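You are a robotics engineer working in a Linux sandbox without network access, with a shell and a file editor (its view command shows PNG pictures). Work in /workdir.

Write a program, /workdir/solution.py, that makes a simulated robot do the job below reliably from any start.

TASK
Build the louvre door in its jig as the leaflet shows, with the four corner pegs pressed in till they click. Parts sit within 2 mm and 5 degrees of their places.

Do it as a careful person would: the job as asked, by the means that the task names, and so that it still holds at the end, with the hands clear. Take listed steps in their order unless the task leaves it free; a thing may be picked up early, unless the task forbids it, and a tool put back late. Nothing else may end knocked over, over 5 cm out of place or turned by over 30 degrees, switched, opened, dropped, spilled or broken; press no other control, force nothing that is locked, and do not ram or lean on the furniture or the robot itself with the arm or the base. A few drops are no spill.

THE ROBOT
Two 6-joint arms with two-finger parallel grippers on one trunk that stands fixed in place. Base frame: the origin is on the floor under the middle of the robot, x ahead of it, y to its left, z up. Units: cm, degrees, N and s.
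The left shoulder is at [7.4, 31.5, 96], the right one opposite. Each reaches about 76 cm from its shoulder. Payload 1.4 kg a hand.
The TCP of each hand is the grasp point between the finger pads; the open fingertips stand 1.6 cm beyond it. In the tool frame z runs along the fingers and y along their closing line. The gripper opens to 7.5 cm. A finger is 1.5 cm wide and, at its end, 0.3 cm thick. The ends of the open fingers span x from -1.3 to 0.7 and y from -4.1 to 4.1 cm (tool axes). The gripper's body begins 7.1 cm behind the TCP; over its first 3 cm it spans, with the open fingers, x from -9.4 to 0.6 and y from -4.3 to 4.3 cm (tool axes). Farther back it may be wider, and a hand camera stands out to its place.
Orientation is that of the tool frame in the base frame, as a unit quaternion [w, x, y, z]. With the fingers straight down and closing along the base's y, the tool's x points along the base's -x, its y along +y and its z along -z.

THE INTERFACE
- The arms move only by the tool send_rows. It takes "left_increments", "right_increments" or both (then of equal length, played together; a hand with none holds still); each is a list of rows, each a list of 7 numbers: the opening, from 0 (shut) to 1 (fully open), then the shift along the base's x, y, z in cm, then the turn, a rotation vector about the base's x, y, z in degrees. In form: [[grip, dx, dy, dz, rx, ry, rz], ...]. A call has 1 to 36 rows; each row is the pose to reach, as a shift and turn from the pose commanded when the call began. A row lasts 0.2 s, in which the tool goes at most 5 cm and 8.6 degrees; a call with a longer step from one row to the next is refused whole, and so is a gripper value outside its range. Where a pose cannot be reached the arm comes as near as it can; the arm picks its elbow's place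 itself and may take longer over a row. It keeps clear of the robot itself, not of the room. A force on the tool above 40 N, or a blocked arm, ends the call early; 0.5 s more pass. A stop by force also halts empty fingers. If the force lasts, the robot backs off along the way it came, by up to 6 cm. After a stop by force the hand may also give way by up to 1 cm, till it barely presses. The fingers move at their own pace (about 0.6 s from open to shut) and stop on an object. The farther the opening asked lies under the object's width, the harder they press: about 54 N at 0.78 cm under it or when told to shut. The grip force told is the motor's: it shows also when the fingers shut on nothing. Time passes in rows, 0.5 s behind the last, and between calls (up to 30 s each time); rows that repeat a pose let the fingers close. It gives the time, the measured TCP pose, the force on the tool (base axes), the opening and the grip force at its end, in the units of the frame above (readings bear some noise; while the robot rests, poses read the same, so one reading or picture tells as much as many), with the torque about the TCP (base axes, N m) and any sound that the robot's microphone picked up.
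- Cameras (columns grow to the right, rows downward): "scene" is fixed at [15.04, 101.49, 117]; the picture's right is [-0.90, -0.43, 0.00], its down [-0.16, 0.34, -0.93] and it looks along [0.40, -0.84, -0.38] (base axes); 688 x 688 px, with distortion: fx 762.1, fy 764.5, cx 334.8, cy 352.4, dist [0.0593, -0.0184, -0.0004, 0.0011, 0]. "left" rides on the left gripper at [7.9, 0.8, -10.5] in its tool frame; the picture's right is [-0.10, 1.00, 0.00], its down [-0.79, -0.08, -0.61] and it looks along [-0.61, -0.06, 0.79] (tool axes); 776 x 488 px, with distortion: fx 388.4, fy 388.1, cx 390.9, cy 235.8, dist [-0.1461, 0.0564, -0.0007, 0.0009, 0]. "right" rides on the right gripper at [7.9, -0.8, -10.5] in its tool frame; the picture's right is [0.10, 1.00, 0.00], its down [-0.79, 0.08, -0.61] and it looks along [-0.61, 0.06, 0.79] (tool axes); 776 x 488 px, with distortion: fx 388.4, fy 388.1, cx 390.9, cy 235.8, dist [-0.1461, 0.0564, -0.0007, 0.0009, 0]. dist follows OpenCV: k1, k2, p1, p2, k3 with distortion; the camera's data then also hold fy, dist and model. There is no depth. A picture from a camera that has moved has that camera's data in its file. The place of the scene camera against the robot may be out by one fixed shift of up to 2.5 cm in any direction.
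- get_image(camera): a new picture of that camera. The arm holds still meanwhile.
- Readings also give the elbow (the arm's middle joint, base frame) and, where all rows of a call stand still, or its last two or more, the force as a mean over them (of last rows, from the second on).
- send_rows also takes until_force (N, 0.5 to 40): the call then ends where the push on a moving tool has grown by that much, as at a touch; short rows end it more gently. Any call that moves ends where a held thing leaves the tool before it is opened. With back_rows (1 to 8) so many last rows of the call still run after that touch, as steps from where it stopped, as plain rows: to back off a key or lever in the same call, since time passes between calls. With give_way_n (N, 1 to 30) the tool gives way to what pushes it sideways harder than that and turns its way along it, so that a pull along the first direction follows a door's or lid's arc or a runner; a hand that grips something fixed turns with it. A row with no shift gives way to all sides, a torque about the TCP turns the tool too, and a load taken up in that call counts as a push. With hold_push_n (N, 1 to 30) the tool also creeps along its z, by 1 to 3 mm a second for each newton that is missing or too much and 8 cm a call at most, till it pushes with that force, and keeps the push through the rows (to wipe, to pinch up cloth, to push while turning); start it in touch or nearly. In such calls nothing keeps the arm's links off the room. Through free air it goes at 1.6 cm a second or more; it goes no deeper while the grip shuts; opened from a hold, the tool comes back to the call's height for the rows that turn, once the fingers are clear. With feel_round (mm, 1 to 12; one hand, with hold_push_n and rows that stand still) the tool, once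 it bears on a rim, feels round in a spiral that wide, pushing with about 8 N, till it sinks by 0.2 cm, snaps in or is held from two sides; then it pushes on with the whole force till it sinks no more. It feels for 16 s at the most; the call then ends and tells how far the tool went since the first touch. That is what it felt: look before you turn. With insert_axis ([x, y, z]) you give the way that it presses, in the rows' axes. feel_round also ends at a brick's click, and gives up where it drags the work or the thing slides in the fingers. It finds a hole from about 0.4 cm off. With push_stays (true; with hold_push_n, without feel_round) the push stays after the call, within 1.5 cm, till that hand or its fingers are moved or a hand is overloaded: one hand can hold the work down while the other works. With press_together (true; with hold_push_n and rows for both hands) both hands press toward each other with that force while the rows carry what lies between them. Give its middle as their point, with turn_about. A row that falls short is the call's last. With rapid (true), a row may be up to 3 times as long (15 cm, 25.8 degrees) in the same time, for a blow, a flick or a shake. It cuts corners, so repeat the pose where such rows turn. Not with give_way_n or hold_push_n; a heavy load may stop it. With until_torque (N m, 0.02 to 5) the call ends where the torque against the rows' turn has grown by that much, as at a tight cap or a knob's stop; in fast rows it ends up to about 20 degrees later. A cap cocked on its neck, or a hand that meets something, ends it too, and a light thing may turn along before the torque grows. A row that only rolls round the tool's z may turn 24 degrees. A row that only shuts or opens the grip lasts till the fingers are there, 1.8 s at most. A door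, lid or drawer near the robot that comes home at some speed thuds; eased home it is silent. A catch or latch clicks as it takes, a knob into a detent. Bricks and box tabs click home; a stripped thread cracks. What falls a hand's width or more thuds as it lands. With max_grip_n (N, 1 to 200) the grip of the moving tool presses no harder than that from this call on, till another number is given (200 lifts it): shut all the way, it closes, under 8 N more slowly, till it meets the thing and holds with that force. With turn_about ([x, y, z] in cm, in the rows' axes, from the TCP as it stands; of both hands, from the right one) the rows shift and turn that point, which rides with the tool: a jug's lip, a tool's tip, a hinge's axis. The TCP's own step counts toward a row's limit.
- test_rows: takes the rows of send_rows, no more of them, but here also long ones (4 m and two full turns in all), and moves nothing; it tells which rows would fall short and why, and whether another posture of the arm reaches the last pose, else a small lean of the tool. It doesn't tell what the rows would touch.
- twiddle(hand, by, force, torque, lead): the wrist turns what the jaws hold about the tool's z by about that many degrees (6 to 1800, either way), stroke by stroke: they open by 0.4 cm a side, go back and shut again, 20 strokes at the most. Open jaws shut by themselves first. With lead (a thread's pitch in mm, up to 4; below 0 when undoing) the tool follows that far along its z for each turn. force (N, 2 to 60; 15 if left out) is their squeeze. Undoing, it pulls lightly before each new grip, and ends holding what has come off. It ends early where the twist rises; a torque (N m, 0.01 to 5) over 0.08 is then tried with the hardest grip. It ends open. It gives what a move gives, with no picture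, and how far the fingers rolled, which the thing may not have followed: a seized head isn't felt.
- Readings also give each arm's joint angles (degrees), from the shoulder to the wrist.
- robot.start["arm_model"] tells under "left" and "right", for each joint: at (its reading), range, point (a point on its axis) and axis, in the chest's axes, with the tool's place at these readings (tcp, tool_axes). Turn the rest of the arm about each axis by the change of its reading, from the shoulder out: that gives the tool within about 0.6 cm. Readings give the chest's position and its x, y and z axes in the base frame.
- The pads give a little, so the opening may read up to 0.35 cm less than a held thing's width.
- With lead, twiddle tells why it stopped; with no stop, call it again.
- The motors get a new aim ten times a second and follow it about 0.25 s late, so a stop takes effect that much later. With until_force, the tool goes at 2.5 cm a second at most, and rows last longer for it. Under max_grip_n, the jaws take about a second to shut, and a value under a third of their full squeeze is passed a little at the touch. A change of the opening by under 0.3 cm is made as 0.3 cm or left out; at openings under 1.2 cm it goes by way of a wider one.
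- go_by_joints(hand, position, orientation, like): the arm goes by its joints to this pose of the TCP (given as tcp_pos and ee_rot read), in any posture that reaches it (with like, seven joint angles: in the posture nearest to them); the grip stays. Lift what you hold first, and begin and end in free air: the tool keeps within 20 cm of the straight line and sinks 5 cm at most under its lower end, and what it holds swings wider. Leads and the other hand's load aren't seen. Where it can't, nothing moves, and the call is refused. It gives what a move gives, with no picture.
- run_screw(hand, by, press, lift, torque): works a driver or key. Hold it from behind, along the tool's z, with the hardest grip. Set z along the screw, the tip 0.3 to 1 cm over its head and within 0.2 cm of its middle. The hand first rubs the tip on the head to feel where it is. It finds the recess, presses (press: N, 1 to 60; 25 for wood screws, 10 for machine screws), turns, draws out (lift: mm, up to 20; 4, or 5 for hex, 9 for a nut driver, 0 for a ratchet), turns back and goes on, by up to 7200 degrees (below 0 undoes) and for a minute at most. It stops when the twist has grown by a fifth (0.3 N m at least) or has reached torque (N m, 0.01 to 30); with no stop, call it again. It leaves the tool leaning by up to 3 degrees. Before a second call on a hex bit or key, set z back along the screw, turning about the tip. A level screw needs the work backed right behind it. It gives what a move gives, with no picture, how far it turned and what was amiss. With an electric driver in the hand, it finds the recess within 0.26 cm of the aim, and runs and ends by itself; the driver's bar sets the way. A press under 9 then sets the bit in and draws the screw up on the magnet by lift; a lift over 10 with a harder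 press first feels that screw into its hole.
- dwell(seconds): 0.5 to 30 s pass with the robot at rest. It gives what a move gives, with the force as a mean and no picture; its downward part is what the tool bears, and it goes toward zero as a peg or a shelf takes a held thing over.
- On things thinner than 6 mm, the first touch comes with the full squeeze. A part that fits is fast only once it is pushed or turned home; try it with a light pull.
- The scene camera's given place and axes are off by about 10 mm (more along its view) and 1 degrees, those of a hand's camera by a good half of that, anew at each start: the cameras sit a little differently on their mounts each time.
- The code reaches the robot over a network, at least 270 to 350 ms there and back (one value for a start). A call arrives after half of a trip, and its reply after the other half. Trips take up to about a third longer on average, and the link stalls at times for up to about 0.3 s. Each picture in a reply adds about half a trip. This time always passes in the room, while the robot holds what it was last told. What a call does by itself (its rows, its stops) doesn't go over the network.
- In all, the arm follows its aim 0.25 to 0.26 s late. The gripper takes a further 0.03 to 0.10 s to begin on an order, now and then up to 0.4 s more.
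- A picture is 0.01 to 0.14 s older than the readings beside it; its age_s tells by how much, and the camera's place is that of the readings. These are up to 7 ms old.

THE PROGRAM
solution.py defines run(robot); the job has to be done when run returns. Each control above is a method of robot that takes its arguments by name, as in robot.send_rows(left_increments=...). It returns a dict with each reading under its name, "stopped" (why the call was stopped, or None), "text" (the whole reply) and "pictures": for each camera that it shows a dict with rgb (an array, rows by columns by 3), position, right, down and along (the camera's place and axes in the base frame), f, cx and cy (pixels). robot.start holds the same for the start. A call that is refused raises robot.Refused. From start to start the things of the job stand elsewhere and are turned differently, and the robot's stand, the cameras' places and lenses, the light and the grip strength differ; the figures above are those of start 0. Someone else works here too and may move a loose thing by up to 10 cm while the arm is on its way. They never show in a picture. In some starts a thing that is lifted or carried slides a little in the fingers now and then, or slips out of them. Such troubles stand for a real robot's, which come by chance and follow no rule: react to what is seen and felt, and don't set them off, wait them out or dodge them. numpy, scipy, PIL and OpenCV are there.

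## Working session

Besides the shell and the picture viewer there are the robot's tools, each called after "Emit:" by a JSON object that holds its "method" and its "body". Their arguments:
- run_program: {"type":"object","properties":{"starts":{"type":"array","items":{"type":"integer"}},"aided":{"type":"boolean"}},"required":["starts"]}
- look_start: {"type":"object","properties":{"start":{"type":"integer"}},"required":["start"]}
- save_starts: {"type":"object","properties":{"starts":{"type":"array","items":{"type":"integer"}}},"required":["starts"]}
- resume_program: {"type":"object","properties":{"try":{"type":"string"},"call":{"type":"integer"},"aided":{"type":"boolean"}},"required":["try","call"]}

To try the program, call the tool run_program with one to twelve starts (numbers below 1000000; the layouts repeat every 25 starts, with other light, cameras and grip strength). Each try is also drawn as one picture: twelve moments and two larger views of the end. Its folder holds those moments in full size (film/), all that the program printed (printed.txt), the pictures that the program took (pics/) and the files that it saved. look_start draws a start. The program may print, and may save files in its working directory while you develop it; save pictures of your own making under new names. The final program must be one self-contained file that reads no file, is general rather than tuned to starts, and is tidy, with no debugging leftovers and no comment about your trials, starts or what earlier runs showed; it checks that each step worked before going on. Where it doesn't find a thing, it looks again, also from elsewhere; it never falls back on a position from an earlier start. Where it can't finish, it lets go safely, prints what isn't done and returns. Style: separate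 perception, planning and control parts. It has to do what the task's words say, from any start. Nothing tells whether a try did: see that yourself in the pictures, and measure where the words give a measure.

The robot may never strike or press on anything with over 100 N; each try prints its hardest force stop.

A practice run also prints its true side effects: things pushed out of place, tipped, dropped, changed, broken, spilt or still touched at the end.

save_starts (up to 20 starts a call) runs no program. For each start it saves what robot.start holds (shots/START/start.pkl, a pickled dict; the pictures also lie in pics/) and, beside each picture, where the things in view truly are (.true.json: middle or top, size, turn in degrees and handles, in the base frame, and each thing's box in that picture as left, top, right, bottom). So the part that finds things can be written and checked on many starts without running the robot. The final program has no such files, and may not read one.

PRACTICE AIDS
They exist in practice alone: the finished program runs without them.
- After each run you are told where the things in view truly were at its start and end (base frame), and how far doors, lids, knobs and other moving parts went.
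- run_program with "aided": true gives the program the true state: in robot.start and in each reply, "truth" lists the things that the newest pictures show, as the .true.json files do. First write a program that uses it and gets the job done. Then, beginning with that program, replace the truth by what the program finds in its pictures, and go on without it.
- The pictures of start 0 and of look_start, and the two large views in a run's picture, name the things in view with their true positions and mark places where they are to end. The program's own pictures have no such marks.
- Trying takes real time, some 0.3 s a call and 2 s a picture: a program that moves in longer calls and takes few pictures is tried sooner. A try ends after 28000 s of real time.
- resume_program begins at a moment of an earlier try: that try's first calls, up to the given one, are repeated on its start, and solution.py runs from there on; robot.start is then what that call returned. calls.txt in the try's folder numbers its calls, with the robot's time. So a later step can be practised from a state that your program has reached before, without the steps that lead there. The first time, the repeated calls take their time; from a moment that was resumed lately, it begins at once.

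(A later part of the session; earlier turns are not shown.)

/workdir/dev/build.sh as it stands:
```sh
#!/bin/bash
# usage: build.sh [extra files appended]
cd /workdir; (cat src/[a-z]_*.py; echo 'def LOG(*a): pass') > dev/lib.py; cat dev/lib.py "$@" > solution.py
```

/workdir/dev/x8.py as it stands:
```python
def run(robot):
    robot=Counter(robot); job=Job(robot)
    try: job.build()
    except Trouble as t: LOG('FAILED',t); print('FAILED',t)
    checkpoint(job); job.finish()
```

```bash
cd /workdir && cat src/e_parts.py src/e_scene.py
```

```text
# ======================================================================================
# The parts and their seats
# ======================================================================================

def is_jig_green(rgb):
    return (rgb[..., 1] > rgb[..., 0] - 4) & (rgb[..., 1] > 60)


def is_pale_wood(rgb):
    return (rgb[..., 0] > 110) & (rgb[..., 1] > 0.68 * rgb[..., 0])


def is_brown_wood(rgb):
    return (rgb[..., 0] > 40) & (rgb[..., 1] < 0.86 * rgb[..., 0]) & (rgb[..., 2] > 0.25 * rgb[..., 0])


def is_any_wood(rgb):
    return is_pale_wood(rgb) | is_brown_wood(rgb)


def is_jig_or_door(rgb):
    return is_jig_green(rgb) | is_any_wood(rgb)


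def is_dark_wood(rgb):
    return (rgb[..., 0] < 210) & (rgb[..., 1] < 0.74 * rgb[..., 0]) & (rgb[..., 2] > 0.2 * rgb[..., 0])


@dataclasses.dataclass(eq=False)
class Kind:
    """A sort of part."""

    name: str
    count: int
    shape: Shape
    size: tuple             # half sizes
    has_colour: object
    symmetries: list        # the turns that leave it as it is
    askew: tuple            # how far it may be off a level rest: height, roll, pitch
    least_share: float      # of its edges that the pictures must show
    grip_depth: float = 0   # of the fingertips under its top
    grip_offset: float = 0  # from its middle toward the camera, so that an end is in view

    @property
    def lies(self):
        """The ways in which it may lie: rolls about its length that look alike from above, and the height of its top."""
        if self is PEG:
            return [((0,), 0.5)]
        if self is STRIP:
            return [((0, 180, 38, -38), 1.5), ((90, -90), 3.4)]
        return [((0,), 2.6), ((90,), 0.6)] if self is SLAT else [((0, 180), 2.8), ((90, -90), 3.6)]

    @property
    def corners(self):
        return np.array(list(itertools.product(BOTH, BOTH, BOTH))) * self.size

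    def coloured(self, view, place, others):
        """The share of the points on the part's top that have its colour."""
        length, width, _ = np.minimum(self.size, 9)
        along = np.linspace(-0.8, 0.8, 12) * length
        points = apply(place, np.c_[along, np.resize([0.3, -0.3], 12) * width, 0 * along])
        points[:, 2] += 0.85 / np.max(np.abs(place[2, :3]) / self.size) if self is not PEG else 0.15
        points = points[view.shows(points) & ~others.hide(points, view.camera[:3, 3])]
        return min(1.0, self.has_colour(view.colours(points)).mean() / 0.8) if len(points) else 1.0


AS_IT_IS, END_FOR_END = [np.eye(4)], [np.eye(4), turn(z=180)]
ANY_WAY = END_FOR_END + [turn(x=180), turn(y=180)]
ROUND = [end @ turn(x=angle) for end in END_FOR_END for angle in range(0, 360, 10)]

LEFT_STILE = Kind("left stile", 1, stile_shape(1), (14.5, 1.8, 1.4), is_pale_wood, AS_IT_IS, (0.25, 2, 2), 0.7, 1.7, 2.5)
RIGHT_STILE = Kind("right stile", 1, stile_shape(-1), (14.5, 1.8, 1.4), is_pale_wood, AS_IT_IS, (0.25, 2, 2), 0.7, 1.7, 2.5)
RAIL = Kind("rail", 2, rail_shape(), (11.5, 1.8, 1.4), is_pale_wood, END_FOR_END, (0.25, 2, 2), 0.7, 1.7, 4.5)
PEG = Kind("peg", 4, PegShape(), (1.5, 0.49, 0.49), is_dark_wood, ROUND, (0.35, 0.01, 7), 0.48, 0.95, 0.0)
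SLAT = Kind("slat", 10, slat_shape(), (8.65, 0.31, 1.3), is_pale_wood, ANY_WAY, (0.25, 3, 1), 0.55, 1.2, 3.0)
STRIP = Kind("cover strip", 2, strip_shape(), (10.8, 1.7, 0.42), is_brown_wood, END_FOR_END, (0.4, 8, 3), 0.6, 0.75, 4.5)
TRAY = Kind("tray", 1, tray_shape(), (9.5, 1.18, 0.5), is_any_wood, AS_IT_IS, (0.2, 0.5, 0.5), 0.55)


class Part:
    """A loose part: its pose in the base frame, how sure that is, and how well the pictures bore it out."""

    def __init__(self, kind, place, cov):
        self.kind, self.pose, self.cov = kind, place, cov
        self.hits = self.seen = self.looks = 0
        self.sought = False

    @property
    def blocks(self):
        return self.kind.shape.blocks.moved(self.pose)

    @property
    def spine(self):
        return apply(self.pose, np.outer(np.linspace(-0.9, 0.9, 9), (self.kind.size[0], 0, 0)))

    @property
    def way_out(self):
        """A slat that stands in slots is drawn out along them."""
        edgewise = self.pose[:3, 2] * np.sign(self.pose[2, 2])
        return edgewise if self.kind is SLAT and edgewise[2] > 0.6 else UP

    @property
    def share(self):
        return self.hits / max(self.seen, 1)

    @property
    def merit(self):
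        return self.hits - 0.8 * (self.seen - self.hits)

    def overlaps(self, other):
        """Whether this is only another reading of the other part, at much the same place."""
        lifts = np.outer(np.arange(-2, 2.1, 0.5), (0, 0, 1))
        body = Blocks([other.pose], [other.kind.size])
        return np.mean(np.min([body.distance(self.spine + lift) for lift in lifts], 0) < 0.3) > 0.3


# How a part is led into its seat: one end goes in first and finds its stop, then the rest follows.
# Each station gives the shift along and across the part, the height, the dip of the first end, the roll and the yaw.
LEAD_IN = {
    "stile": [(-0.45, -0.4, 2.4, 3.2, 0, 0), (-0.45, -0.4, 1.05, 3.2, 0, 0), (0.6, -0.4, 1.0, 3.2, 0, 0),
              (0.55, -0.4, 0.35, 0, 0, 0), (0.3, 0.7, 0.3, 0, 0, 0), (0.1, 0.6, -0.6, 0, 0, 0), (0, 0.3, -0.8, 0, 0, 0)],
    "rail": [(-0.35, -0.5, 2.7, 4, 8, 0), (-0.35, -0.5, 1.45, 4, 8, 0), (0.7, -0.5, 1.35, 4, 8, 0), (0.7, -0.5, 0.8, 0, 8, 0),
             (0.4, 0.5, 0.6, 0, 2, 0), (0.2, 0.4, -0.6, 0, 0, 0), (-0.2, 0, -1.2, 0, -1, 0), (0, 0, -1.2, 0, 0, 0)],
    "peg": [(-0.45, 0, 1.5, 20, 0, 0), (-0.45, 0, 0.2, 20, 0, 0), (0.4, 0, 0.1, 20, 0, 0), (0.3, 0, -0.1, 10, 0, 0),
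            (0.2, 0, -0.3, 0, 0, 0), (0, 0, -0.8, 0, 0, 0)],
    "slat": [(-0.3, 0.27, 4.5, 7, 0, -0.6), (-0.3, 0.27, 3.0, 7, 0, -0.6), (0.7, 0.2, 2.4, 7, 0, -0.6),
             (1.0, 0.2, 1.6, 1, 0, -0.6), (0.7, 0.15, 0.8, -0.5, 0, -0.4), (0.1, 0.05, -0.5, 0, 0, 0)],
    "strip": [(0, -0.4, 1.9, 0, 18, 0), (0, -0.4, 0.55, 0, 18, 0), (0, 0.4, 0.45, 0, 18, 0), (0, 0.3, 0.2, 0, 9, 0),
              (0, 0.15, -0.1, 0, 0, 0), (0, 0, -1.0, 0, 0, 0)],
}


class Seat:
    """A part's place in the jig's frame, with the parts that guide it there and the side on which it has a stop."""

    def __init__(self, name, kind, nominal, lead_in, guides=(), stop_side=1):
        self.name, self.kind, self.nominal = name, kind, nominal
        self.lead_in, self.guides, self.stop_side = lead_in, guides, stop_side
        self.grip_depth = kind.grip_depth
        self.taken, self.done, self.presses = None, False, 0

    def stations(self, tool):
        """The tool's poses on the way in, for a tool that has this pose once the part is home."""
        if self.kind is PEG:
            lean = tool[:3, 2] + 0.1 * tool[:3, 0]
            foot = shift(*self.pose[:3, 3] - (0, 0, PegShape.HALF)) @ turn(z=np.degrees(np.arctan2(lean[1], lean[0])))
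        else:
            foot = self.pose @ shift(z=self.kind.shape.points[:, 2].min())
        side = self.stop_side
        return np.array([foot @ shift(along, side * across, height) @ turn(y=dip, z=yaw) @ turn(x=-side * roll)
                         for along, across, height, dip, roll, yaw in self.lead_in]) @ inverse(foot) @ tool

    @property
    def pose(self):
        """Where the part belongs, given where its guides have come to lie."""
        moves = [to_twist(inverse(self.nominal) @ level(guide.taken @ inverse(guide.nominal), 0) @ self.nominal)
                 for guide in self.guides]
        return self.nominal @ from_twist(np.mean(moves, 0)) if moves else self.nominal

    @property
    def poses(self):
        return [self.pose @ symmetry for symmetry in self.kind.symmetries]

    @property
    def way_out(self):
        return UP if self.kind is PEG else self.pose[:3, 2]

    def height_of(self, place):
        """How far a part with this pose stands out of the seat; being aside counts, too."""
        home = self.turned_like(self.pose, place)
        marks = np.outer(BOTH, (1.5, 0, 0)) if self.kind is PEG else self.kind.corners
        offsets = apply(place, marks) - apply(home, marks)
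        heights = offsets @ self.way_out
        return max(heights.max(), np.linalg.norm(offsets - np.outer(heights, self.way_out), axis=1).max() - 0.35)

    def note(self, place):
        """A part with this pose has been seen to sit here."""
        place = self.turned_like(place, self.nominal)
        self.taken = place if self.kind in (PEG, SLAT) else level(place, self.nominal[2, 3])

    def turned_like(self, seat_pose, place):
        """The one among the equal poses in this seat that is nearest to the given pose."""
        return max((seat_pose @ symmetry for symmetry in self.kind.symmetries),
                   key=lambda option: np.sum(option[:3, :3] * place[:3, :3]))


def leaflet_steps():
    """The seats, step by step."""
    sides, ends = {"left": 1, "right": -1}, {"far": 1, "near": -1}
    stiles = [Seat(f"{side} stile", kind, shift(0, 9.7 * sides[side], 1.4), LEAD_IN["stile"], (), sides[side])
              for side, kind in zip(sides, (LEFT_STILE, RIGHT_STILE))]
    rails = [Seat(f"{end} rail", RAIL, shift(12.7 * ends[end], 0, 1.4) @ turn(z=90), LEAD_IN["rail"], stiles, ends[end])
             for end in ends]
    pegs = [Seat(f"{end} {side} peg", PEG, shift(12.7 * ends[end], 9.7 * sides[side], 3.6) @ turn(y=90), LEAD_IN["peg"], [rail])
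            for end, rail in zip(ends, rails) for side in sides]
    slats = [Seat(f"slat {k + 1}", SLAT, shift(9 - 2 * k, 0, 1.65) @ turn(y=-SLANT) @ turn(z=90), LEAD_IN["slat"], stiles)
             for k in (9, *range(9))]
    slats[0].grip_depth = 0.8  # a finger that went deeper would be wedged between this slat and the rail
    strips = [Seat(f"{side} cover strip", STRIP, shift(0, 9.7 * sides[side], DOOR_TOP + 0.42), LEAD_IN["strip"], [stile])
              for side, stile in zip(sides, stiles)]
    return stiles, rails, pegs, slats, strips


# ======================================================================================
# Perception: the jig and the parts on the bench
# ======================================================================================

JIG = jig_shape()
CHEST = Blocks.box((-15, -43.8, 79), (16.3, 43.8, 85.2))
ARM_NOISE = spread(0.08, 0.08, 0.08, 0.15, 0.15, 0.15)
PLAY = spread(0.03, 0.03, 0.01, 0.05, 0.03, 0.15)


class Scene:
    """What is known about the bench."""

    def __init__(self, calibration):
        self.calibration, self.parts, self.steps = calibration, [], leaflet_steps()
        self.load, self.vacated, self.failed_grips = None, {}, []
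        self.fixtures = CHEST + Blocks.box((0, -120, 60), (120, 120, BENCH))
        self.red_at_foot = 0.0

    @property
    def jig(self):
        return self.calibration.jig()

    @property
    def seats(self):
        return list(itertools.chain(*self.steps))

    def door(self, without=None):
        """The jig with the parts in it as one shape."""
        shape = Shape()
        shape.include(JIG, np.eye(4))
        for seat in self.seats:
            if seat.taken is not None and seat is not without:
                shape.include(seat.kind.shape, seat.taken)
        return shape

    def keep_off_leaflet(self):
        """The leaflet leans back on a stand behind the jig."""
        foot = shift(self.jig[0, 3] + 19.5, self.jig[1, 3], BENCH) @ turn(y=24)
        self.fixtures += Blocks.box((0, -22, -1), (12, 22, 32), foot)

    def loose(self, *without):
        return sum((part.blocks for part in self.parts if part not in without), Blocks())

    def obstacles(self, *without):
        return self.fixtures + self.door().blocks.moved(self.jig) + self.loose(*without)

    def over_jig(self, place):
        return (np.abs(inverse(self.jig) @ place)[:2, 3] < (15, 12.5)).all()

    def known(self, kind):
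        return [part for part in self.parts if part.kind is kind]

    def missing(self, kind):
        return kind.count - len(self.known(kind)) - sum(seat.kind is kind and seat.taken is not None for seat in self.seats)

    def arm_doubt(self, view, place):
        """Covariance of a pose in a picture that stems from the arm, as a twist about that pose."""
        if view.doubt is None:
            view.doubt = self.calibration.tool_spread(view.hand, backward(view.hand, view.reading)) + 2 * ARM_NOISE
        return carry_spread(view.doubt, inverse(place) @ view.tool)

    # ---- the jig

    def find_jig(self, view, expected=()):
        """Search the whole picture for the jig."""
        self.calibration.hold_jig()
        colour = is_jig_green if self.steps[0][0].taken is None else is_jig_or_door
        guesses = [guess @ turn(z=90 * round((heading(self.jig) - heading(guess)) / 90))
                   for guess in itertools.islice(propose([view], (16.1, 13.3), colour, JIG_FLOOR), 3)]
        fits = [locate(view, self.door(), guess, self.arm_doubt(view, guess) + spread(2.5, 2.5, 0.1, 0.1, 0.1, 5),
                       self.hiding(view), searches=3, enough=0.76) for guess in [*guesses, *expected]]
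        LOG("    find jig", [(fit.count, round(fit.share, 2), fit.pose[:2, 3].round(1).tolist()) for fit in fits])  # dev
        fits = [fit for fit in fits if fit.share > 0.6 and fit.count > 90]
        if not fits:
            return None
        fit = max(fits, key=lambda fit: fit.merit)
        self.calibration.forget_jig(fit.pose)
        return self.learn(view, fit)

    def hiding(self, view):
        """What may hide the door in this picture."""
        load = self.load
        held = load.part.kind.shape.blocks.moved(view.tool @ load.held) if load and load.hand == view.hand else Blocks()
        return held + self.loose() + CHEST

    def sight_jig(self, view, least_share=0.5):
        """The jig's pose as this picture shows it, or None."""
        self.calibration.loosen_jig(0.04, 0.08)
        fit = locate(view, self.door(), self.jig, self.arm_doubt(view, self.jig), self.hiding(view), enough=0.72)
        LOG(f"    door v{view.number} n={fit.count} s={fit.share:.2f}", to_twist(inverse(view.tool) @ self.jig @ inverse(fit.pose) @ view.tool))  # dev
        if fit.share < least_share or fit.count < 30:
            return None
        return self.learn(view, fit)

    def sight_strained(self, view):
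        """The jig's pose in a picture taken while the arm bears on it and bends, or None; that teaches nothing."""
        cov = self.arm_doubt(view, self.jig) + spread(0.25, 0.25, 0.25, 0.4, 0.4, 0.4)
        fit = locate(view, self.door(), self.jig, cov, self.hiding(view), enough=0.72)
        LOG(f"    strained v{view.number} n={fit.count} s={fit.share:.2f}", to_twist(inverse(self.jig) @ fit.pose))  # dev
        return fit.pose if fit.share > 0.6 and fit.count > 25 else None

    def learn(self, view, fit):
        tool_in_jig = inverse(fit.pose) @ view.tool
        cov = carry_spread(2 * np.linalg.inv(fit.information + 0.1 * np.eye(6)), inverse(tool_in_jig)) + ARM_NOISE
        self.calibration.learn(view.hand, backward(view.hand, view.reading), tool_in_jig, cov)
        view.tool = self.calibration.truly(view.hand, view.reading)
        return view.tool @ inverse(tool_in_jig)

    def weigh_corners(self, view, jig):
        """Gather evidence on which end of the jig has the red corners."""
        for end, side in itertools.product(BOTH, BOTH):
            points = apply(jig, [(end * 15.3, side * y, 1.0) for y in (9.5, 10.3, 11.0)]
                           + [(end * x, side * 12.3, 1.0) for x in (12.5, 13.3, 14.0)])
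            red, green, _ = view.colours(points[view.shows(points)]).T
            self.red_at_foot -= end * np.sum((red - green) / (red + green + 1) - 0.2)

    def sight_seated(self, view, jig, seat, guess, cov):
        """Fit a part that lies in the jig; the poses are in the jig's frame."""
        fit = locate(view, seat.kind.shape, jig @ guess, cov, self.hiding(view) + self.door(seat).blocks.moved(jig))
        fit.pose = inverse(jig) @ fit.pose
        return fit

    def sight_in_seat(self, view, jig, seat):
        """The fit of the part that was put into this seat, or None."""
        kind = seat.kind
        covs = [spread(0.8, 0.08, 0.08, 0.01, 2, 2)] if kind is PEG else \
            [spread(0.12, 0.1, 0.15, 1, 0.6, 0.5), spread(0.5, 0.4, 0.8, 5, 3, 2)]
        fits = [self.sight_seated(view, jig, seat, seat.taken, cov) for cov in covs]
        LOG("      in seat", [(fit.count, round(fit.share, 2)) for fit in fits])  # dev
        fit = fits[0] if fits[0].share > fits[-1].share - 0.12 else fits[-1]
        return fit if fit.share > kind.least_share and fit.count > 12 else None

    def sight_guides(self, view, jig, seat):
        """The parts that lead another one in have some play in the jig."""
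        for guide in seat.guides:
            fit = self.sight_seated(view, jig, guide, guide.taken, PLAY)
            if fit.share > 0.6:
                guide.taken = level(fit.pose, guide.nominal[2, 3])

    # ---- loose parts

    def follow(self, part, views, others):
        """Correct a part's pose by each picture that shows it; gives its pose as the last of them shows it."""
        def cover(view):
            return (view.shows(part.spine) / np.linalg.norm(part.spine - view.camera[:3, 3], axis=1)).mean()

        shown = None
        for view in sorted((view for view in views if cover(view) > 0.003), key=cover, reverse=True)[:4]:
            total = part.cov + self.arm_doubt(view, part.pose)
            fit = locate(view, part.kind.shape, part.pose, total, others, searches=1 + 2 * (len(views) == 1))
            move = to_twist(inverse(part.pose) @ fit.pose)
            coloured = part.kind.coloured(view, fit.pose, others) if len(views) > 1 else 1.0
            part.hits += coloured * fit.count - move @ np.linalg.solve(total, move)
            part.seen += len(fit.seen)
            if coloured * fit.share > 0.4 and fit.count > 12:
                gain, shown = part.cov @ np.linalg.inv(total), fit
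                part.pose = part.pose @ from_twist(gain @ move)
                part.cov, part.looks = part.cov - gain @ (total - fit.cov) @ gain.T, part.looks + 1
            elif part.seen > 100 and part.share < 0.3:
                break
        return shown

    def sight_close(self, view, part, others):
        """The part's pose as a picture from just above it shows it, or None."""
        kind, cov = part.kind, part.cov + self.arm_doubt(view, part.pose)
        narrow, wide = (cov + spread(share * kind.size[0], *[aside] * 2, 0, 0, 0) for share, aside in ((0.07, 0.05), (0.3, 0.3)))
        fit, _ = locate_either(view, kind.shape, part.pose, narrow, wide, others)
        LOG(f"    part v{view.number}", fit.count, round(fit.share, 2), to_twist(inverse(part.pose) @ fit.pose))  # dev
        return fit.pose if fit.share > min(kind.least_share, 0.6) - 0.05 and fit.count > 12 else None

    def candidates(self, views, kinds, rolls, heights, count, one_by_one):
        """Parts of these like kinds, rolled about their length by one of these angles, that the pictures may show."""
        first, others = kinds[0], self.obstacles()
        length, width, depth = np.take(first.size, [0, 2, 1] if rolls[0] % 180 else [0, 1, 2])
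        cov = spread(0.1 * length + 0.3, 0.3, *first.askew, 1 + 10 / length)
        clear = []
        for height, group in itertools.product(heights, [[view] for view in views] if one_by_one else [views]):
            tops = (top for top in propose(group, (min(length, 11.2), width), first.has_colour, height)
                    if others.distance(top[None, :3, 3])[0] > 0.2 + 0.6 * (first is SLAT))
            for top in itertools.islice(tops, count):
                tries = [Part(kind, top @ shift(z=-depth) @ turn(z=yaw) @ turn(x=roll), carry_spread(cov, turn(x=-roll)))
                         for kind in kinds for roll in rolls for yaw in ((0,) if kind.symmetries[1:] else (0, 180))]
                if not any(map(tries[0].overlaps, clear)):
                    for part in tries:
                        self.follow(part, views, others)
                    best = max(tries, key=lambda part: part.merit)
                    if best.share > first.least_share + 0.15 and best.looks >= 2:
                        clear.append(best)
                    yield best

    def likely(self, views, kinds, rolls, heights, one_by_one):
        """The candidates for the missing parts of these kinds, best first, as long as any is missing."""
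        missing = sum(map(self.missing, kinds))
        found = self.candidates(views, kinds, rolls, heights, missing + 3, one_by_one) if missing else ()
        for part in sorted(found, key=lambda part: -part.merit):
            if self.missing(part.kind) > 0 and not any(part.overlaps(other) for other in self.parts):
                yield part

    def add(self, part):
        """Note a loose part; it cannot be inside what it lies on."""
        up = np.abs(part.pose[2, :3])
        depth = PegShape.RADIUS if part.kind is PEG and up[0] < 0.7 else np.min(part.kind.size / np.maximum(up, 1e-6))
        below = part.pose[:3, 3] - np.outer(np.arange(0, depth, 0.02), UP)
        part.pose = shift(z=0.02 * np.sum(self.obstacles().distance(below) < 0)) @ part.pose
        self.parts.append(part)
        LOG(f"  found {part.kind.name} {part.pose[:3, 3]} yaw {heading(part.pose):.0f} tilt {tilt(part.pose):.0f} share {part.share:.2f}")  # dev

    def discover(self, views, kinds, rolls, heights):
        """Note the parts of these kinds that are still missing and that the pictures show."""
        for one_by_one in (False, True):
            for part in self.likely(views, kinds, rolls, heights, one_by_one):
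                if part.share > part.kind.least_share and part.looks >= 2:
                    self.add(part)

    def discover_stray(self, views, kind):
        """Look for a part of this kind on any of the things that it may have come to lie on."""
        before = len(self.parts)
        supports = np.array([BENCH, TRAY_TOP, 76.0, JIG_FLOOR + PANEL, 77.7, JIG_FLOOR + DOOR_TOP])
        for rolls, height in kind.lies:
            if len(self.parts) == before:
                self.discover(views, (kind,), rolls, supports + height)
        for part in self.parts[before:]:
            part.sought = True
        return len(self.parts) > before

    # ---- the part in the hand

    def sight_load(self, view):
        """Correct the held part's pose in the tool frame; tells whether it has slid in the fingers."""
        kind, held = self.load.part.kind, self.load.held
        wobble = 3 if kind is STRIP else 0.7
        steady, loose = (carry_spread(cov, inverse(held) @ shift(z=1.0))
                         for cov in (spread(0.16, 0.04, 0.1, 0.5, 0.6, 0.5), spread(0.5, 0.04, 0.5, wobble, 7, wobble)))
        fit, slid = locate_either(view, kind.shape, view.tool @ held, steady, loose, handicap={SLAT: 10, PEG: 5}.get(kind, 1))
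        LOG(f"    held v{view.number} n={fit.count} s={fit.share:.2f}", to_twist(inverse(held) @ inverse(view.tool) @ fit.pose), "SLID" * slid)  # dev
        if fit.share > 0.4:
            self.load.held = inverse(view.tool) @ fit.pose
        return slid
```

```bash
cd /workdir && cat src/h_control.py src/c_arm.py
```

```text
# ======================================================================================
# Control: one arm with its gripper and camera
# ======================================================================================

FULL_OPENING, NARROW = 7.5, 1.3
FLEX = 0.08  # cm per N by which the arm bends without its motors reading it
JOINT_LAG = np.array([0.1, 0.33, 0.15, 0.2, 0.2, 0.1])


class Arm:
    """Moves are given as true poses of the tool; the calibration turns them into what the motors read."""

    def __init__(self, robot, hand, calibration):
        self.robot, self.hand, self.calibration = robot, hand, calibration
        self.note(robot.start)
        self.aim, self.lead, self.opening = self.reading, np.zeros(6), self.width
        self.given_mount = inverse(self.reading) @ picture_pose(robot.start["pictures"][hand])
        self.mount = self.given_mount

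    def note(self, reply):
        w, x, y, z = reply[f"{self.hand}_ee_rot"]
        self.reading = pose(reply[f"{self.hand}_tcp_pos"], Rotation.from_quat([x, y, z, w]).as_matrix())
        self.width, self.force, self.reply = reply[f"{self.hand}_gripper_width"], reply[f"{self.hand}_contact_force"], reply

    @property
    def tool(self):
        return self.calibration.truly(self.hand, self.reading)

    def as_read(self, tool):
        return self.calibration.as_read(self.hand, tool)

    def reaches(self, tool, room=2.0):
        return joint_room(backward(self.hand, self.as_read(tool))) > room

    def rows(self, readings):
        """Rows for as many of these poses as one call takes; each joint is led by what friction holds it back."""
        def led(reading):
            joints = backward(self.hand, reading)
            return forward(self.hand, joints + self.lead) @ inverse(forward(self.hand, joints)) @ reading

        start, rows = led(self.aim), []
        for reading in readings[:36]:
            if np.linalg.norm(rotvec(reading[:3, :3] @ start[:3, :3].T)) > 125:
                break
            change = backward(self.hand, reading) - backward(self.hand, self.aim)
            self.aim, self.lead = reading, np.clip(self.lead + 2 * change, -JOINT_LAG, JOINT_LAG)
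            at = led(reading)
            rows.append(np.r_[self.opening / FULL_OPENING, at[:3, 3] - start[:3, 3], rotvec(at[:3, :3] @ start[:3, :3].T)])
        return np.round(rows, 4).tolist()

    def play(self, readings, **options):
        """Send these poses as rows; tells whether they all ran."""
        while readings:
            aim, rows = self.aim, self.rows(readings)
            try:
                reply = self.robot.send_rows(**{f"{self.hand}_increments": rows}, **options)
            except self.robot.Refused as refusal:
                self.aim = aim
                raise Trouble(f"a move was refused: {refusal}") from refusal
            self.note(reply)
            if reply["stopped"] or any("out of reach" in key for key in reply):
                self.aim, self.lead = self.reading, np.zeros(6)
                return False
            readings = readings[len(rows):]
        return True

    def trace(self, tools, step=2.0, **options):
        """Go through these poses in straight lines."""
        return self.play(self.bridge(map(self.as_read, tools), step), **options)

    def move(self, tool, step=2.0, **options):
        return self.trace([tool], step, **options)

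    def miss(self, tool, points):
        return np.linalg.norm(apply(self.tool, points) - apply(tool, points), axis=1).max()

    def settle(self, tool, points=((0, 0, FINGER_TIP),), tolerance=0.12, tries=4):
        """In free air: correct the aim until these points of the tool are where they should be."""
        for _ in range(tries):
            if self.miss(tool, points) < tolerance:
                break
            self.aim = between(self.aim, self.reading, 0.65)
            self.move(tool)

    def push(self, tool, force):
        """Aim so far beyond this pose that the fingertips, held there, push with this force."""
        reading = self.as_read(tool)
        joints = backward(self.hand, reading)
        aim = forward(self.hand, joints + give(self.hand, joints, force)) @ inverse(forward(self.hand, joints)) @ reading
        return self.play(self.bridge([aim], 0.6))

    def haul(self, end):
        """Drag what the fingers hold to this pose, with as much force as that takes."""
        start = wanted = here = self.tool
        way, force = (end - start)[:3, 3], np.zeros(3)
        length = np.linalg.norm(way)
        for _ in range(int(length) + 16):
            here = shift(*-FLEX * force) @ self.tool
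            gone = (here - start)[:3, 3] @ way / length
            force += 1.5 * (wanted - here)[:3, 3]
            LOG("   haul", round(gone, 1), force, (wanted - here)[:3, 3], self.force)  # dev
            wanted = between(start, end, np.clip((gone + 1.2) / length, 0, 1))
            if gone > length - 0.25 or np.linalg.norm(force) > 30 or not self.push(shift(*FLEX * force) @ wanted, force):
                break
        self.move(here, step=1.0)

    def press(self, tool):
        """Bear down from this pose ever harder, following what gives way; tells whether it clicked."""
        wanted, force = tool, 0.0
        for _ in range(24):
            force = max(0.0, force + 6 * min(0.55, self.tool[2, 3] - wanted[2, 3]))
            wanted = shift(z=self.tool[2, 3] - 0.55 - tool[2, 3]) @ tool
            moved = self.push(wanted, -force * UP)
            LOG("   press", round(force, 1), apply(self.tool, (0, 0, 1.6)) - apply(tool, (0, 0, 1.6)), self.force)  # dev
            if "snap" in self.reply.get("heard", ""):
                return True
            if not moved or force > 42 or self.force[2] > 32 or np.linalg.norm((self.tool - tool)[:2] @ FINGERTIPS[:, 3]) > 1.6:
                break
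        return False

    def grip(self, opening, **options):
        self.opening = opening
        self.play([self.aim], **options)

    def travel(self, tool, obstacles, load, opening):
        """Go to a pose by the shortest way that is free, carrying these points or else with this opening."""
        widest = max(self.width, opening)

        def gap(reading):
            return min(clearance(self.calibration.truly(self.hand, reading), widest, obstacles, load),
                       clearance(reading, widest, CHEST))

        end = self.as_read(tool)
        needed, tried = min(1.2, gap(self.aim) - 0.1, gap(end) - 0.1), []
        for path in routes(self.hand, self.aim, end):
            tried.append((min(map(gap, path)), path))
            if tried[-1][0] > needed:
                break
        least, path = max(tried, key=lambda entry: entry[0])
        if least < min(needed, 0):
            raise Trouble("no free way for the arm")
        self.opening = opening if load is None else self.opening
        if not self.play(self.bridge(path + [end])):
            if load is not None or "left the tool" not in str(self.reply["stopped"]):
                self.move(shift(2, 0, 4) @ self.tool)
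                raise Trouble("the arm was stopped on its way")
            self.travel(tool, obstacles, load, opening)

    def bridge(self, path, step=4.3):
        """The same path with rows put in where a step is too long."""
        rows = [self.aim]
        for reading in path:
            move = to_twist(inverse(rows[-1]) @ reading)
            count = int(max(np.linalg.norm(move[:3]) / step, np.linalg.norm(move[3:]) / min(6.8, 3 * step))) + 1
            rows += [between(rows[-1], reading, row / count) for row in range(1, count + 1)]
        return rows[1:]

    def look(self):
        picture = self.robot.get_image(camera=self.hand)["pictures"][self.hand]
        self.reading = picture_pose(picture) @ inverse(self.given_mount)
        return View(picture, self.tool, self.mount, self.width, self.hand, self.reading)

    def find_camera(self, pictures):
        """Find where the camera truly sits from the fingers in these pictures, each given with its opening."""
        prior = carry_spread(spread(0.3, 0.3, 0.8, 0.35, 0.35, 0.35), self.given_mount)
        place, cov = np.eye(4), prior
        for picture, opening in pictures:
            fit = locate(View(picture, np.eye(4), self.given_mount), finger_shape(self.hand, opening), place, cov, searches=4)
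            if fit.share > 0.6:
                place, cov = fit.pose, fit.cov
        self.mount = inverse(place) @ self.given_mount
        return cov is not prior


# ======================================================================================
# Arm model
# ======================================================================================

SIDE = {"left": 1, "right": -1}
JOINT_LOW = np.array([-148.0, -88, 2, -88, 2, -118])
JOINT_HIGH = np.array([173.0, 118, 175, 88, 178, 118])
JOINT_STIFFNESS = np.array([90.0, 110, 85, 10, 10, 10])  # N m per radian
SHOULDER_OFFSET, UPPER_ARM, FOREARM, ELBOW_BEND, WRIST_LINK = 2.0, 26.4, 25.225, 13.76, 7.4
WRIST_TO_TCP = np.array([4.4, 0, 16.6])


def arm_base(hand):
    return np.array([6.0, 30.0 * SIDE[hand], 96.0])


def arm_points(hand, joints):
    """Shoulder, elbow, wrist pitch joint and wrist middle, and the tool's axes."""
    side = SIDE[hand]
    swing = rot(z=-side * joints[0])
    pitches = np.radians([joints[1], joints[1] + joints[2] - ELBOW_BEND, joints[1] + joints[2] + joints[3]])
    links = np.array([UPPER_ARM, FOREARM, WRIST_LINK])[:, None] * np.c_[np.sin(pitches), np.zeros(3), np.cos(pitches)]
    points = np.cumsum(np.vstack([[SHOULDER_OFFSET, 0, 0], links]), 0) @ swing.T + arm_base(hand)
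    axes = swing @ rot(y=np.degrees(pitches[2])) @ rot(x=-side * (joints[4] - 90)) @ rot(z=-side * joints[5])
    return points, axes


def forward(hand, joints):
    points, axes = arm_points(hand, joints)
    return pose(points[3] + axes @ WRIST_TO_TCP, axes)


def backward(hand, tools):
    """Joint angles for one tool pose or an array of them; the elbow is straight where it is out of reach."""
    side, axes = SIDE[hand], tools[..., :3, :3]
    wrist = tools[..., :3, 3] - axes @ WRIST_TO_TCP - arm_base(hand)
    swing = np.arctan2(wrist[..., 1], wrist[..., 0])
    cos, sin = np.cos(swing)[..., None], np.sin(swing)[..., None]
    outward, across = cos * axes[..., 0, :] + sin * axes[..., 1, :], cos * axes[..., 1, :] - sin * axes[..., 0, :]
    pitch = np.arctan2(outward[..., 2], axes[..., 2, 2]) % (2 * np.pi)
    out = np.hypot(wrist[..., 0], wrist[..., 1]) - SHOULDER_OFFSET - WRIST_LINK * np.sin(pitch)
    up = wrist[..., 2] - WRIST_LINK * np.cos(pitch)
    bend = np.clip((out ** 2 + up ** 2 - UPPER_ARM ** 2 - FOREARM ** 2) / (2 * UPPER_ARM * FOREARM), -1, 1)
    elbow = np.arccos(bend)
    lift = np.arctan2(out, up) - np.arctan2(FOREARM * np.sin(elbow), UPPER_ARM + FOREARM * bend)
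    elbow = elbow + np.radians(ELBOW_BEND)
    return np.degrees(np.stack([-side * swing, lift, elbow, pitch - lift - elbow,
                                np.pi / 2 + side * np.arcsin(np.clip(across[..., 2], -1, 1)),
                                -side * np.arctan2(across[..., 0], across[..., 1])], -1))


def give(hand, joints, force):
    """By how much the soft joints yield when the fingertips push with this force."""
    tips = np.array([apply(forward(hand, joints + step), (0, 0, FINGER_TIP)) for step in np.vstack([np.zeros(6), np.eye(6) * 0.01])])
    torques = np.degrees(tips[1:] - tips[0]) @ force
    return np.degrees(torques / JOINT_STIFFNESS)


def joint_room(joints):
    """Degrees left to the nearest joint limit or to a straight elbow; negative if there is none."""
    room = np.minimum(joints - JOINT_LOW, JOINT_HIGH - joints).min(-1)
    return np.minimum(room, (joints[..., 2] - ELBOW_BEND - 10) / 2)


class Calibration:
    """Maps joint readings to true tool poses: joint offsets, sag and the arm's foot, learnt from sightings of the jig."""

    ARM_SIGMAS = [1.5, 1.5, 1.5, 2.5, 2.5, 3.5] + [0.7, 0.7, 1.5, 1.0] + [0.5, 0.4, 0.3, 0.6, 0.6, 0.3]
    SIZE = len(ARM_SIGMAS)

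    def __init__(self):
        self.state = np.zeros(2 * self.SIZE + 3)
        self.cov = np.diag(np.square(self.ARM_SIGMAS * 2 + [1.0] * 3))
        self.forget_jig(np.eye(4))

    def forget_jig(self, guess):
        self.state[-3:] = guess[0, 3], guess[1, 3], heading(guess)
        self.hold_jig()
        self.loosen_jig(5, 10)

    def hold_jig(self):
        self.cov[-3:], self.cov[:, -3:] = 0, 0

    def loosen_jig(self, distance, angle):
        self.cov[-3:, -3:] += np.diag(np.square([distance, distance, angle]))

    def jig(self, state=None):
        x, y, yaw = (self.state if state is None else state)[-3:]
        return pose((x, y, JIG_FLOOR), rot(z=yaw))

    def tool(self, hand, joints, state=None):
        own = (self.state if state is None else state)[self.SIZE * HANDS.index(hand):][:self.SIZE]
        points, axes = arm_points(hand, joints)
        weight = points[3] + 5 * axes[:, 2]
        hinge = np.cross([0, 0, 1], points[0] - arm_base(hand)) / SHOULDER_OFFSET
        hinges = np.array([hinge, hinge, hinge, -SIDE[hand] * np.cross(hinge, points[3] - points[2]) / WRIST_LINK])
        levers = np.einsum("ij,ij->i", np.cross(weight - points, [0, 0, -1]), hinges)
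        sag = np.r_[0, own[6:10] * (levers - [35, 25, 0, 0]) / [20, 20, 12, 12], 0]
        foot = pose(arm_base(hand))
        return foot @ from_twist(own[10:]) @ inverse(foot) @ forward(hand, joints + own[:6] + sag)

    def truly(self, hand, reading):
        """The true pose of the tool for a pose that is read."""
        joints = backward(hand, reading)
        return self.tool(hand, joints) @ inverse(forward(hand, joints)) @ reading

    def as_read(self, hand, tool):
        """The pose that is read when the tool truly has this one."""
        reading = tool
        for _ in range(4):
            reading = tool @ inverse(self.truly(hand, reading)) @ reading
        return reading

    def room(self, hand, tools):
        """About how far the joints stay from their limits at these true poses."""
        joints = backward(hand, tools)
        return np.minimum(joint_room(joints), joint_room(joints - self.state[self.SIZE * HANDS.index(hand):][:6]))

    def slopes(self, function):
        here = inverse(function(self.state))
        return np.stack([to_twist(here @ function(self.state + step)) / 0.01
                         for step in np.eye(len(self.state)) * 0.01], 1)

    def tool_spread(self, hand, joints):
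        """How far the tool may be from where it is thought to be, relative to the jig."""
        slopes = self.slopes(lambda state: inverse(self.jig(state)) @ self.tool(hand, joints, state))
        return slopes @ self.cov @ slopes.T

    def learn(self, hand, joints, tool_in_jig, cov):
        """Take in one measured pose of the tool relative to the jig."""
        def predicted(state):
            return inverse(self.jig(state)) @ self.tool(hand, joints, state)

        before = self.state.copy()
        for _ in range(2):
            slopes = self.slopes(predicted)
            miss = to_twist(inverse(predicted(self.state)) @ tool_in_jig) + slopes @ (self.state - before)
            gain = self.cov @ slopes.T @ np.linalg.inv(slopes @ self.cov @ slopes.T + cov)
            self.state = before + gain @ miss
        self.cov = self.cov - gain @ slopes @ self.cov
        self.cov = (self.cov + self.cov.T) / 2
```

```bash
cd /workdir && dev/build.sh dev/hooks.py dev/x8.py && python3 -c "import ast;ast.parse(open('solution.py').read())" && cat dev/lg.sh && cat dev/sl.py | head -30
```

```text
#!/bin/bash
# brief log: lg.sh RUN START [from call] [to call] [extra pattern to hide]
awk -v a=${3:-0} -v b=${4:-99999} '{n=substr($1,2)+0; if(n>=a&&n<=b) print}' /workdir/runs/$(printf %03d $1)_start$2/log.txt | grep -v "${5:-station\|above\|at grip\|door v\|CHECK\|held v\|found slat\|found cover\|found rail\|stile \[}" | sed 's/np.float64//g; s/array//g; s/  */ /g' | cut -c1-170
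import re,sys,glob,numpy as np
np.set_printoptions(precision=2,suppress=True,linewidth=200,floatmode='fixed',sign=' ')
for d in [d for a in sys.argv[1:] for d in sorted(glob.glob(f'/workdir/runs/{a}*'))]:
    cur=None;att=[]
    for l in open(d+'/log.txt'):
        if '] == ' in l: cur=l.split('== ')[1][:7]
        if cur and cur.startswith('slat'):
            if 'above ' in l or 'station' in l:
                v=np.array(re.findall(r'-?\d+\.\d*',l.split(']',1)[1]),float)
                if 'above' in l: att.append([cur,[]])
                att[-1][1].append(v)
            if 'DEPTH' in l: att[-1].append('D '+' '.join(l.split()[-2:]))
            if 'in seat' in l and att and len(att[-1])<5: att[-1].append(' '.join(re.findall(r'\d\.\d+',l)))
            if 'RESULT slat' in l and att and len(att[-1])<5: att[-1].append('R '+re.findall(r'-?\d+\.\d*|None',l)[-1])
    print(d)
    for a in att:
        s=np.array(a[1])
        if len(s)>4: print(' ',a[0],'al',s[1:,0],'ac',s[1:,1],'dip',s[2:4,4].round(1),*a[2:],sep=' ')
```

Emit:
{"method": "run_program", "body": {"starts": [126,127,129,130,131], "aided": true}}

```text
start 126: the program ran to its end; ended at 1715 s after 937 calls; force stops 0; side effects: none; picture: runs/036_start126/film.png
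truly, at the start (base frame, cm): louvre jig middle [42.5, 14.0, 75.8], turned -90.0 degrees; left slotted stile middle [41.6, -4.7, 76.3], turned -87.0 degrees; lapped rail middle [39.5, -17.2, 76.3], turned -175.0 degrees; cover strip middle [48.2, 61.1, 75.7], turned 99.0 degrees; right slotted stile middle [41.9, -11.1, 76.3], turned -87.0 degrees; lapped rail middle [42.7, -24.0, 76.3], turned 3.0 degrees; cover strip middle [41.0, 53.3, 76.0], turned -92.0 degrees; louvre slat middle [26.7, 41.9, 76.4], turned -92.0 degrees; louvre slat middle [29.8, 41.8, 76.4], turned -92.0 degrees; louvre slat middle [32.9, 41.7, 76.4], turned -92.0 degrees; louvre slat middle [36.0, 41.6, 76.4], turned -92.0 degrees; louvre slat middle [39.1, 41.5, 76.4], turned -92.0 degrees; louvre slat middle [42.1, 41.4, 76.4], turned -92.0 degrees; louvre slat middle [45.2, 41.2, 76.4], turned -92.0 degrees; louvre slat middle [48.3, 41.1, 76.4], turned -92.0 degrees; louvre slat middle [51.4, 41.0, 76.4], turned -92.0 degrees
truly, at the end (base frame, cm): louvre jig middle [42.5, 14.0, 75.8], turned -90.0 degrees; left slotted stile middle [42.5, 23.7, 78.0], turned -90.0 degrees; lapped rail middle [55.2, 14.0, 78.0], turned -90.0 degrees; cover strip middle [42.5, 4.3, 79.4], turned -90.0 degrees; right slotted stile middle [42.5, 4.3, 78.0], turned -90.0 degrees; lapped rail middle [29.8, 14.0, 78.0], turned 90.0 degrees; cover strip middle [42.5, 23.7, 79.4], turned -90.0 degrees; louvre slat middle [33.5, 14.1, 78.2], turned 90.0 degrees; louvre slat middle [51.5, 14.0, 78.2], turned 90.0 degrees; louvre slat middle [49.5, 14.0, 78.2], turned 90.0 degrees; louvre slat middle [47.5, 14.0, 78.2], turned 90.0 degrees; louvre slat middle [45.5, 14.0, 78.2], turned 90.0 degrees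; louvre slat middle [43.5, 14.0, 78.2], turned 90.0 degrees; louvre slat middle [41.5, 14.0, 78.2], turned 90.0 degrees; louvre slat middle [39.5, 14.0, 78.2], turned 90.0 degrees; louvre slat middle [37.5, 14.1, 78.2], turned 90.0 degrees

start 127: the program ran to its end; ended at 2440 s after 1227 calls; force stops 1, the hardest at 45 N; side effects: none; picture: runs/036_start127/film.png
truly, at the start (base frame, cm): louvre jig middle [47.5, 14.0, 75.8], turned -90.0 degrees; left slotted stile middle [47.5, -5.5, 76.3], turned -90.0 degrees; lapped rail middle [47.5, -18.5, 76.3], turned 0.0 degrees; cover strip middle [44.8, 59.7, 76.0], turned -85.0 degrees; right slotted stile middle [47.5, -11.9, 76.3], turned -90.0 degrees; lapped rail middle [47.5, -24.9, 76.3], turned 0.0 degrees; cover strip middle [45.4, 54.0, 76.0], turned -85.0 degrees; louvre slat middle [32.6, 40.8, 76.4], turned -85.0 degrees; louvre slat middle [35.7, 41.1, 76.4], turned -85.0 degrees; louvre slat middle [38.8, 41.4, 76.4], turned -85.0 degrees; louvre slat middle [41.9, 41.7, 76.4], turned -85.0 degrees; louvre slat middle [45.0, 42.0, 76.4], turned -85.0 degrees; louvre slat middle [48.1, 42.3, 76.4], turned -85.0 degrees; louvre slat middle [51.2, 42.6, 76.4], turned -85.0 degrees; louvre slat middle [54.2, 42.8, 76.4], turned -85.0 degrees; louvre slat middle [57.3, 43.1, 76.4], turned -85.0 degrees
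truly, at the end (base frame, cm): louvre jig middle [43.8, 15.0, 75.8], turned -88.0 degrees; left slotted stile middle [43.0, 24.7, 78.5], turned -88.0 degrees; lapped rail middle [30.6, 14.5, 78.9], turned 92.0 degrees; cover strip middle [44.1, 59.1, 76.0], turned -84.0 degrees; right slotted stile middle [43.6, 5.3, 78.5], turned -88.0 degrees; lapped rail middle [55.9, 15.5, 78.2], turned 92.0 degrees; cover strip middle [44.6, 53.4, 76.0], turned -84.0 degrees; louvre slat middle [31.9, 40.3, 76.4], turned -84.0 degrees; louvre slat middle [38.3, 15.3, 80.4], turned 94.0 degrees; louvre slat middle [38.3, 14.8, 78.9], turned 92.0 degrees; louvre slat middle [34.3, 14.7, 79.0], turned 92.0 degrees; louvre slat middle [52.2, 15.3, 78.4], turned 92.0 degrees; louvre slat middle [50.2, 15.2, 78.4], turned 92.0 degrees; louvre slat middle [48.3, 15.2, 78.5], turned 92.0 degrees; louvre slat middle [46.3, 15.1, 78.6], turned 92.0 degrees; louvre slat middle [44.0, 15.0, 79.9], turned -87.0 degrees
FAILED the slat 9 does not go in

start 129: the program ran to its end; ended at 1520 s after 806 calls; force stops 0; side effects: none; picture: runs/036_start129/film.png
truly, at the start (base frame, cm): louvre jig middle [47.5, 4.0, 75.8], turned -90.0 degrees; left slotted stile middle [47.5, -15.5, 76.3], turned -90.0 degrees; lapped rail middle [49.6, -27.3, 76.3], turned -180.0 degrees; cover strip middle [46.8, 50.6, 76.0], turned -93.0 degrees; right slotted stile middle [47.5, -21.9, 76.3], turned -90.0 degrees; lapped rail middle [47.5, -34.9, 76.3], turned 0.0 degrees; cover strip middle [46.5, 44.8, 76.0], turned -93.0 degrees; louvre slat middle [31.9, 33.6, 76.4], turned -93.0 degrees; louvre slat middle [35.0, 33.4, 76.4], turned -93.0 degrees; louvre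 slat middle [38.1, 33.3, 76.4], turned -93.0 degrees; louvre slat middle [41.2, 33.1, 76.4], turned -93.0 degrees; louvre slat middle [44.3, 33.0, 76.4], turned -93.0 degrees; louvre slat middle [47.4, 32.8, 76.4], turned -93.0 degrees; louvre slat middle [50.5, 32.6, 76.4], turned -93.0 degrees; louvre slat middle [53.6, 32.5, 76.4], turned -93.0 degrees; louvre slat middle [56.7, 32.3, 76.4], turned -93.0 degrees
truly, at the end (base frame, cm): louvre jig middle [40.9, 3.5, 75.8], turned -90.0 degrees; left slotted stile middle [40.9, 13.2, 78.0], turned -90.0 degrees; lapped rail middle [28.2, 3.6, 78.0], turned -90.0 degrees; cover strip middle [46.8, 50.6, 76.0], turned -93.0 degrees; right slotted stile middle [40.9, -6.2, 78.0], turned -90.0 degrees; lapped rail middle [53.6, 3.5, 78.0], turned 90.0 degrees; cover strip middle [46.5, 44.8, 76.0], turned -93.0 degrees; louvre slat middle [31.9, 33.6, 76.4], turned -93.0 degrees; louvre slat middle [35.0, 33.4, 76.4], turned -93.0 degrees; louvre slat middle [38.1, 33.3, 76.4], turned -93.0 degrees; louvre slat middle [41.2, 33.1, 76.4], turned -93.0 degrees; louvre slat middle [44.3, 33.0, 76.4], turned -93.0 degrees; louvre slat middle [47.4, 32.8, 76.4], turned -93.0 degrees; louvre slat middle [50.5, 32.6, 76.4], turned -93.0 degrees; louvre slat middle [53.6, 32.5, 76.4], turned -93.0 degrees; louvre slat middle [56.7, 32.3, 76.4], turned -93.0 degrees
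FAILED there is no peg in reach

start 130: the program ran to its end; ended at 1439 s after 825 calls; force stops 0; side effects: none; picture: runs/036_start130/film.png
truly, at the start (base frame, cm): louvre jig middle [47.5, -1.0, 75.8], turned -90.0 degrees; left slotted stile middle [47.5, -20.5, 76.3], turned -90.0 degrees; lapped rail middle [47.5, -33.5, 76.3], turned 0.0 degrees; cover strip middle [45.1, 41.4, 76.0], turned -89.0 degrees; right slotted stile middle [47.5, -26.9, 76.3], turned -90.0 degrees; lapped rail middle [47.5, -39.9, 76.3], turned 0.0 degrees; cover strip middle [45.2, 35.6, 76.0], turned -89.0 degrees; louvre slat middle [31.4, 23.6, 76.4], turned -89.0 degrees; louvre slat middle [34.5, 23.6, 76.4], turned -89.0 degrees; louvre slat middle [37.6, 23.6, 76.4], turned -89.0 degrees; louvre slat middle [40.7, 23.7, 76.4], turned -89.0 degrees; louvre slat middle [43.8, 23.7, 76.4], turned -89.0 degrees; louvre slat middle [46.9, 23.7, 76.4], turned -89.0 degrees; louvre slat middle [50.0, 23.8, 76.4], turned -89.0 degrees; louvre slat middle [53.1, 23.8, 76.4], turned -89.0 degrees; louvre slat middle [56.2, 23.8, 76.4], turned -89.0 degrees
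truly, at the end (base frame, cm): louvre jig middle [41.0, -0.8, 75.8], turned -90.0 degrees; left slotted stile middle [41.0, 8.9, 78.0], turned -90.0 degrees; lapped rail middle [53.7, -0.8, 78.0], turned 90.0 degrees; cover strip middle [41.0, -10.5, 79.4], turned -90.0 degrees; right slotted stile middle [41.1, -10.5, 78.0], turned -90.0 degrees; lapped rail middle [28.3, -0.9, 78.0], turned 90.0 degrees; cover strip middle [41.0, 8.9, 79.4], turned -90.0 degrees; louvre slat middle [32.0, -0.9, 78.2], turned -90.0 degrees; louvre slat middle [50.0, -0.8, 78.2], turned -90.0 degrees; louvre slat middle [48.0, -0.8, 78.2], turned -90.0 degrees; louvre slat middle [46.0, -0.8, 78.2], turned -90.0 degrees; louvre slat middle [44.0, -0.8, 78.2], turned -90.0 degrees; louvre slat middle [42.0, -0.8, 78.2], turned -90.0 degrees; louvre slat middle [40.0, -0.9, 78.2], turned -90.0 degrees; louvre slat middle [38.0, -0.8, 78.2], turned -90.0 degrees; louvre slat middle [36.0, -0.8, 78.2], turned 90.0 degrees

start 131: the program ran to its end; ended at 1503 s after 841 calls; force stops 0; side effects: none; picture: runs/036_start131/film.png
truly, at the start (base frame, cm): louvre jig middle [37.5, 4.0, 75.8], turned -90.0 degrees; left slotted stile middle [37.5, -15.5, 76.3], turned -90.0 degrees; lapped rail middle [37.5, -28.5, 76.3], turned 0.0 degrees; cover strip middle [35.7, 47.9, 76.0], turned -84.0 degrees; right slotted stile middle [37.5, -21.9, 76.3], turned -90.0 degrees; lapped rail middle [37.5, -34.9, 76.3], turned 0.0 degrees; cover strip middle [36.4, 42.1, 76.0], turned -84.0 degrees; louvre slat middle [23.9, 28.8, 76.4], turned -84.0 degrees; louvre slat middle [26.9, 29.1, 76.4], turned -84.0 degrees; louvre slat middle [30.0, 29.4, 76.4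], turned -84.0 degrees; louvre slat middle [33.1, 29.8, 76.4], turned -84.0 degrees; louvre slat middle [36.2, 30.1, 76.4], turned -84.0 degrees; louvre slat middle [39.3, 30.5, 76.4], turned -84.0 degrees; louvre slat middle [42.3, 30.8, 76.4], turned -84.0 degrees; louvre slat middle [45.4, 31.2, 76.4], turned -84.0 degrees; louvre slat middle [48.5, 31.5, 76.4], turned -84.0 degrees
truly, at the end (base frame, cm): louvre jig middle [40.4, 4.0, 75.8], turned -89.0 degrees; left slotted stile middle [40.3, 13.7, 78.0], turned -90.0 degrees; lapped rail middle [53.1, 4.1, 78.0], turned 91.0 degrees; cover strip middle [40.5, -5.7, 79.4], turned -90.0 degrees; right slotted stile middle [40.5, -5.7, 78.0], turned -90.0 degrees; lapped rail middle [27.7, 3.9, 78.0], turned 90.0 degrees; cover strip middle [40.3, 13.7, 79.4], turned -90.0 degrees; louvre slat middle [31.4, 3.9, 78.2], turned -89.0 degrees; louvre slat middle [49.4, 4.0, 78.2], turned -89.0 degrees; louvre slat middle [47.4, 4.1, 78.2], turned -89.0 degrees; louvre slat middle [45.4, 4.0, 78.2], turned -89.0 degrees; louvre slat middle [43.4, 4.0, 78.2], turned -89.0 degrees; louvre slat middle [41.4, 4.1, 78.2], turned -89.0 degrees; louvre slat middle [39.4, 4.0, 78.2], turned -89.0 degrees; louvre slat middle [37.4, 3.9, 78.2], turned -89.0 degrees; louvre slat middle [35.4, 3.9, 78.2], turned -89.0 degrees
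```

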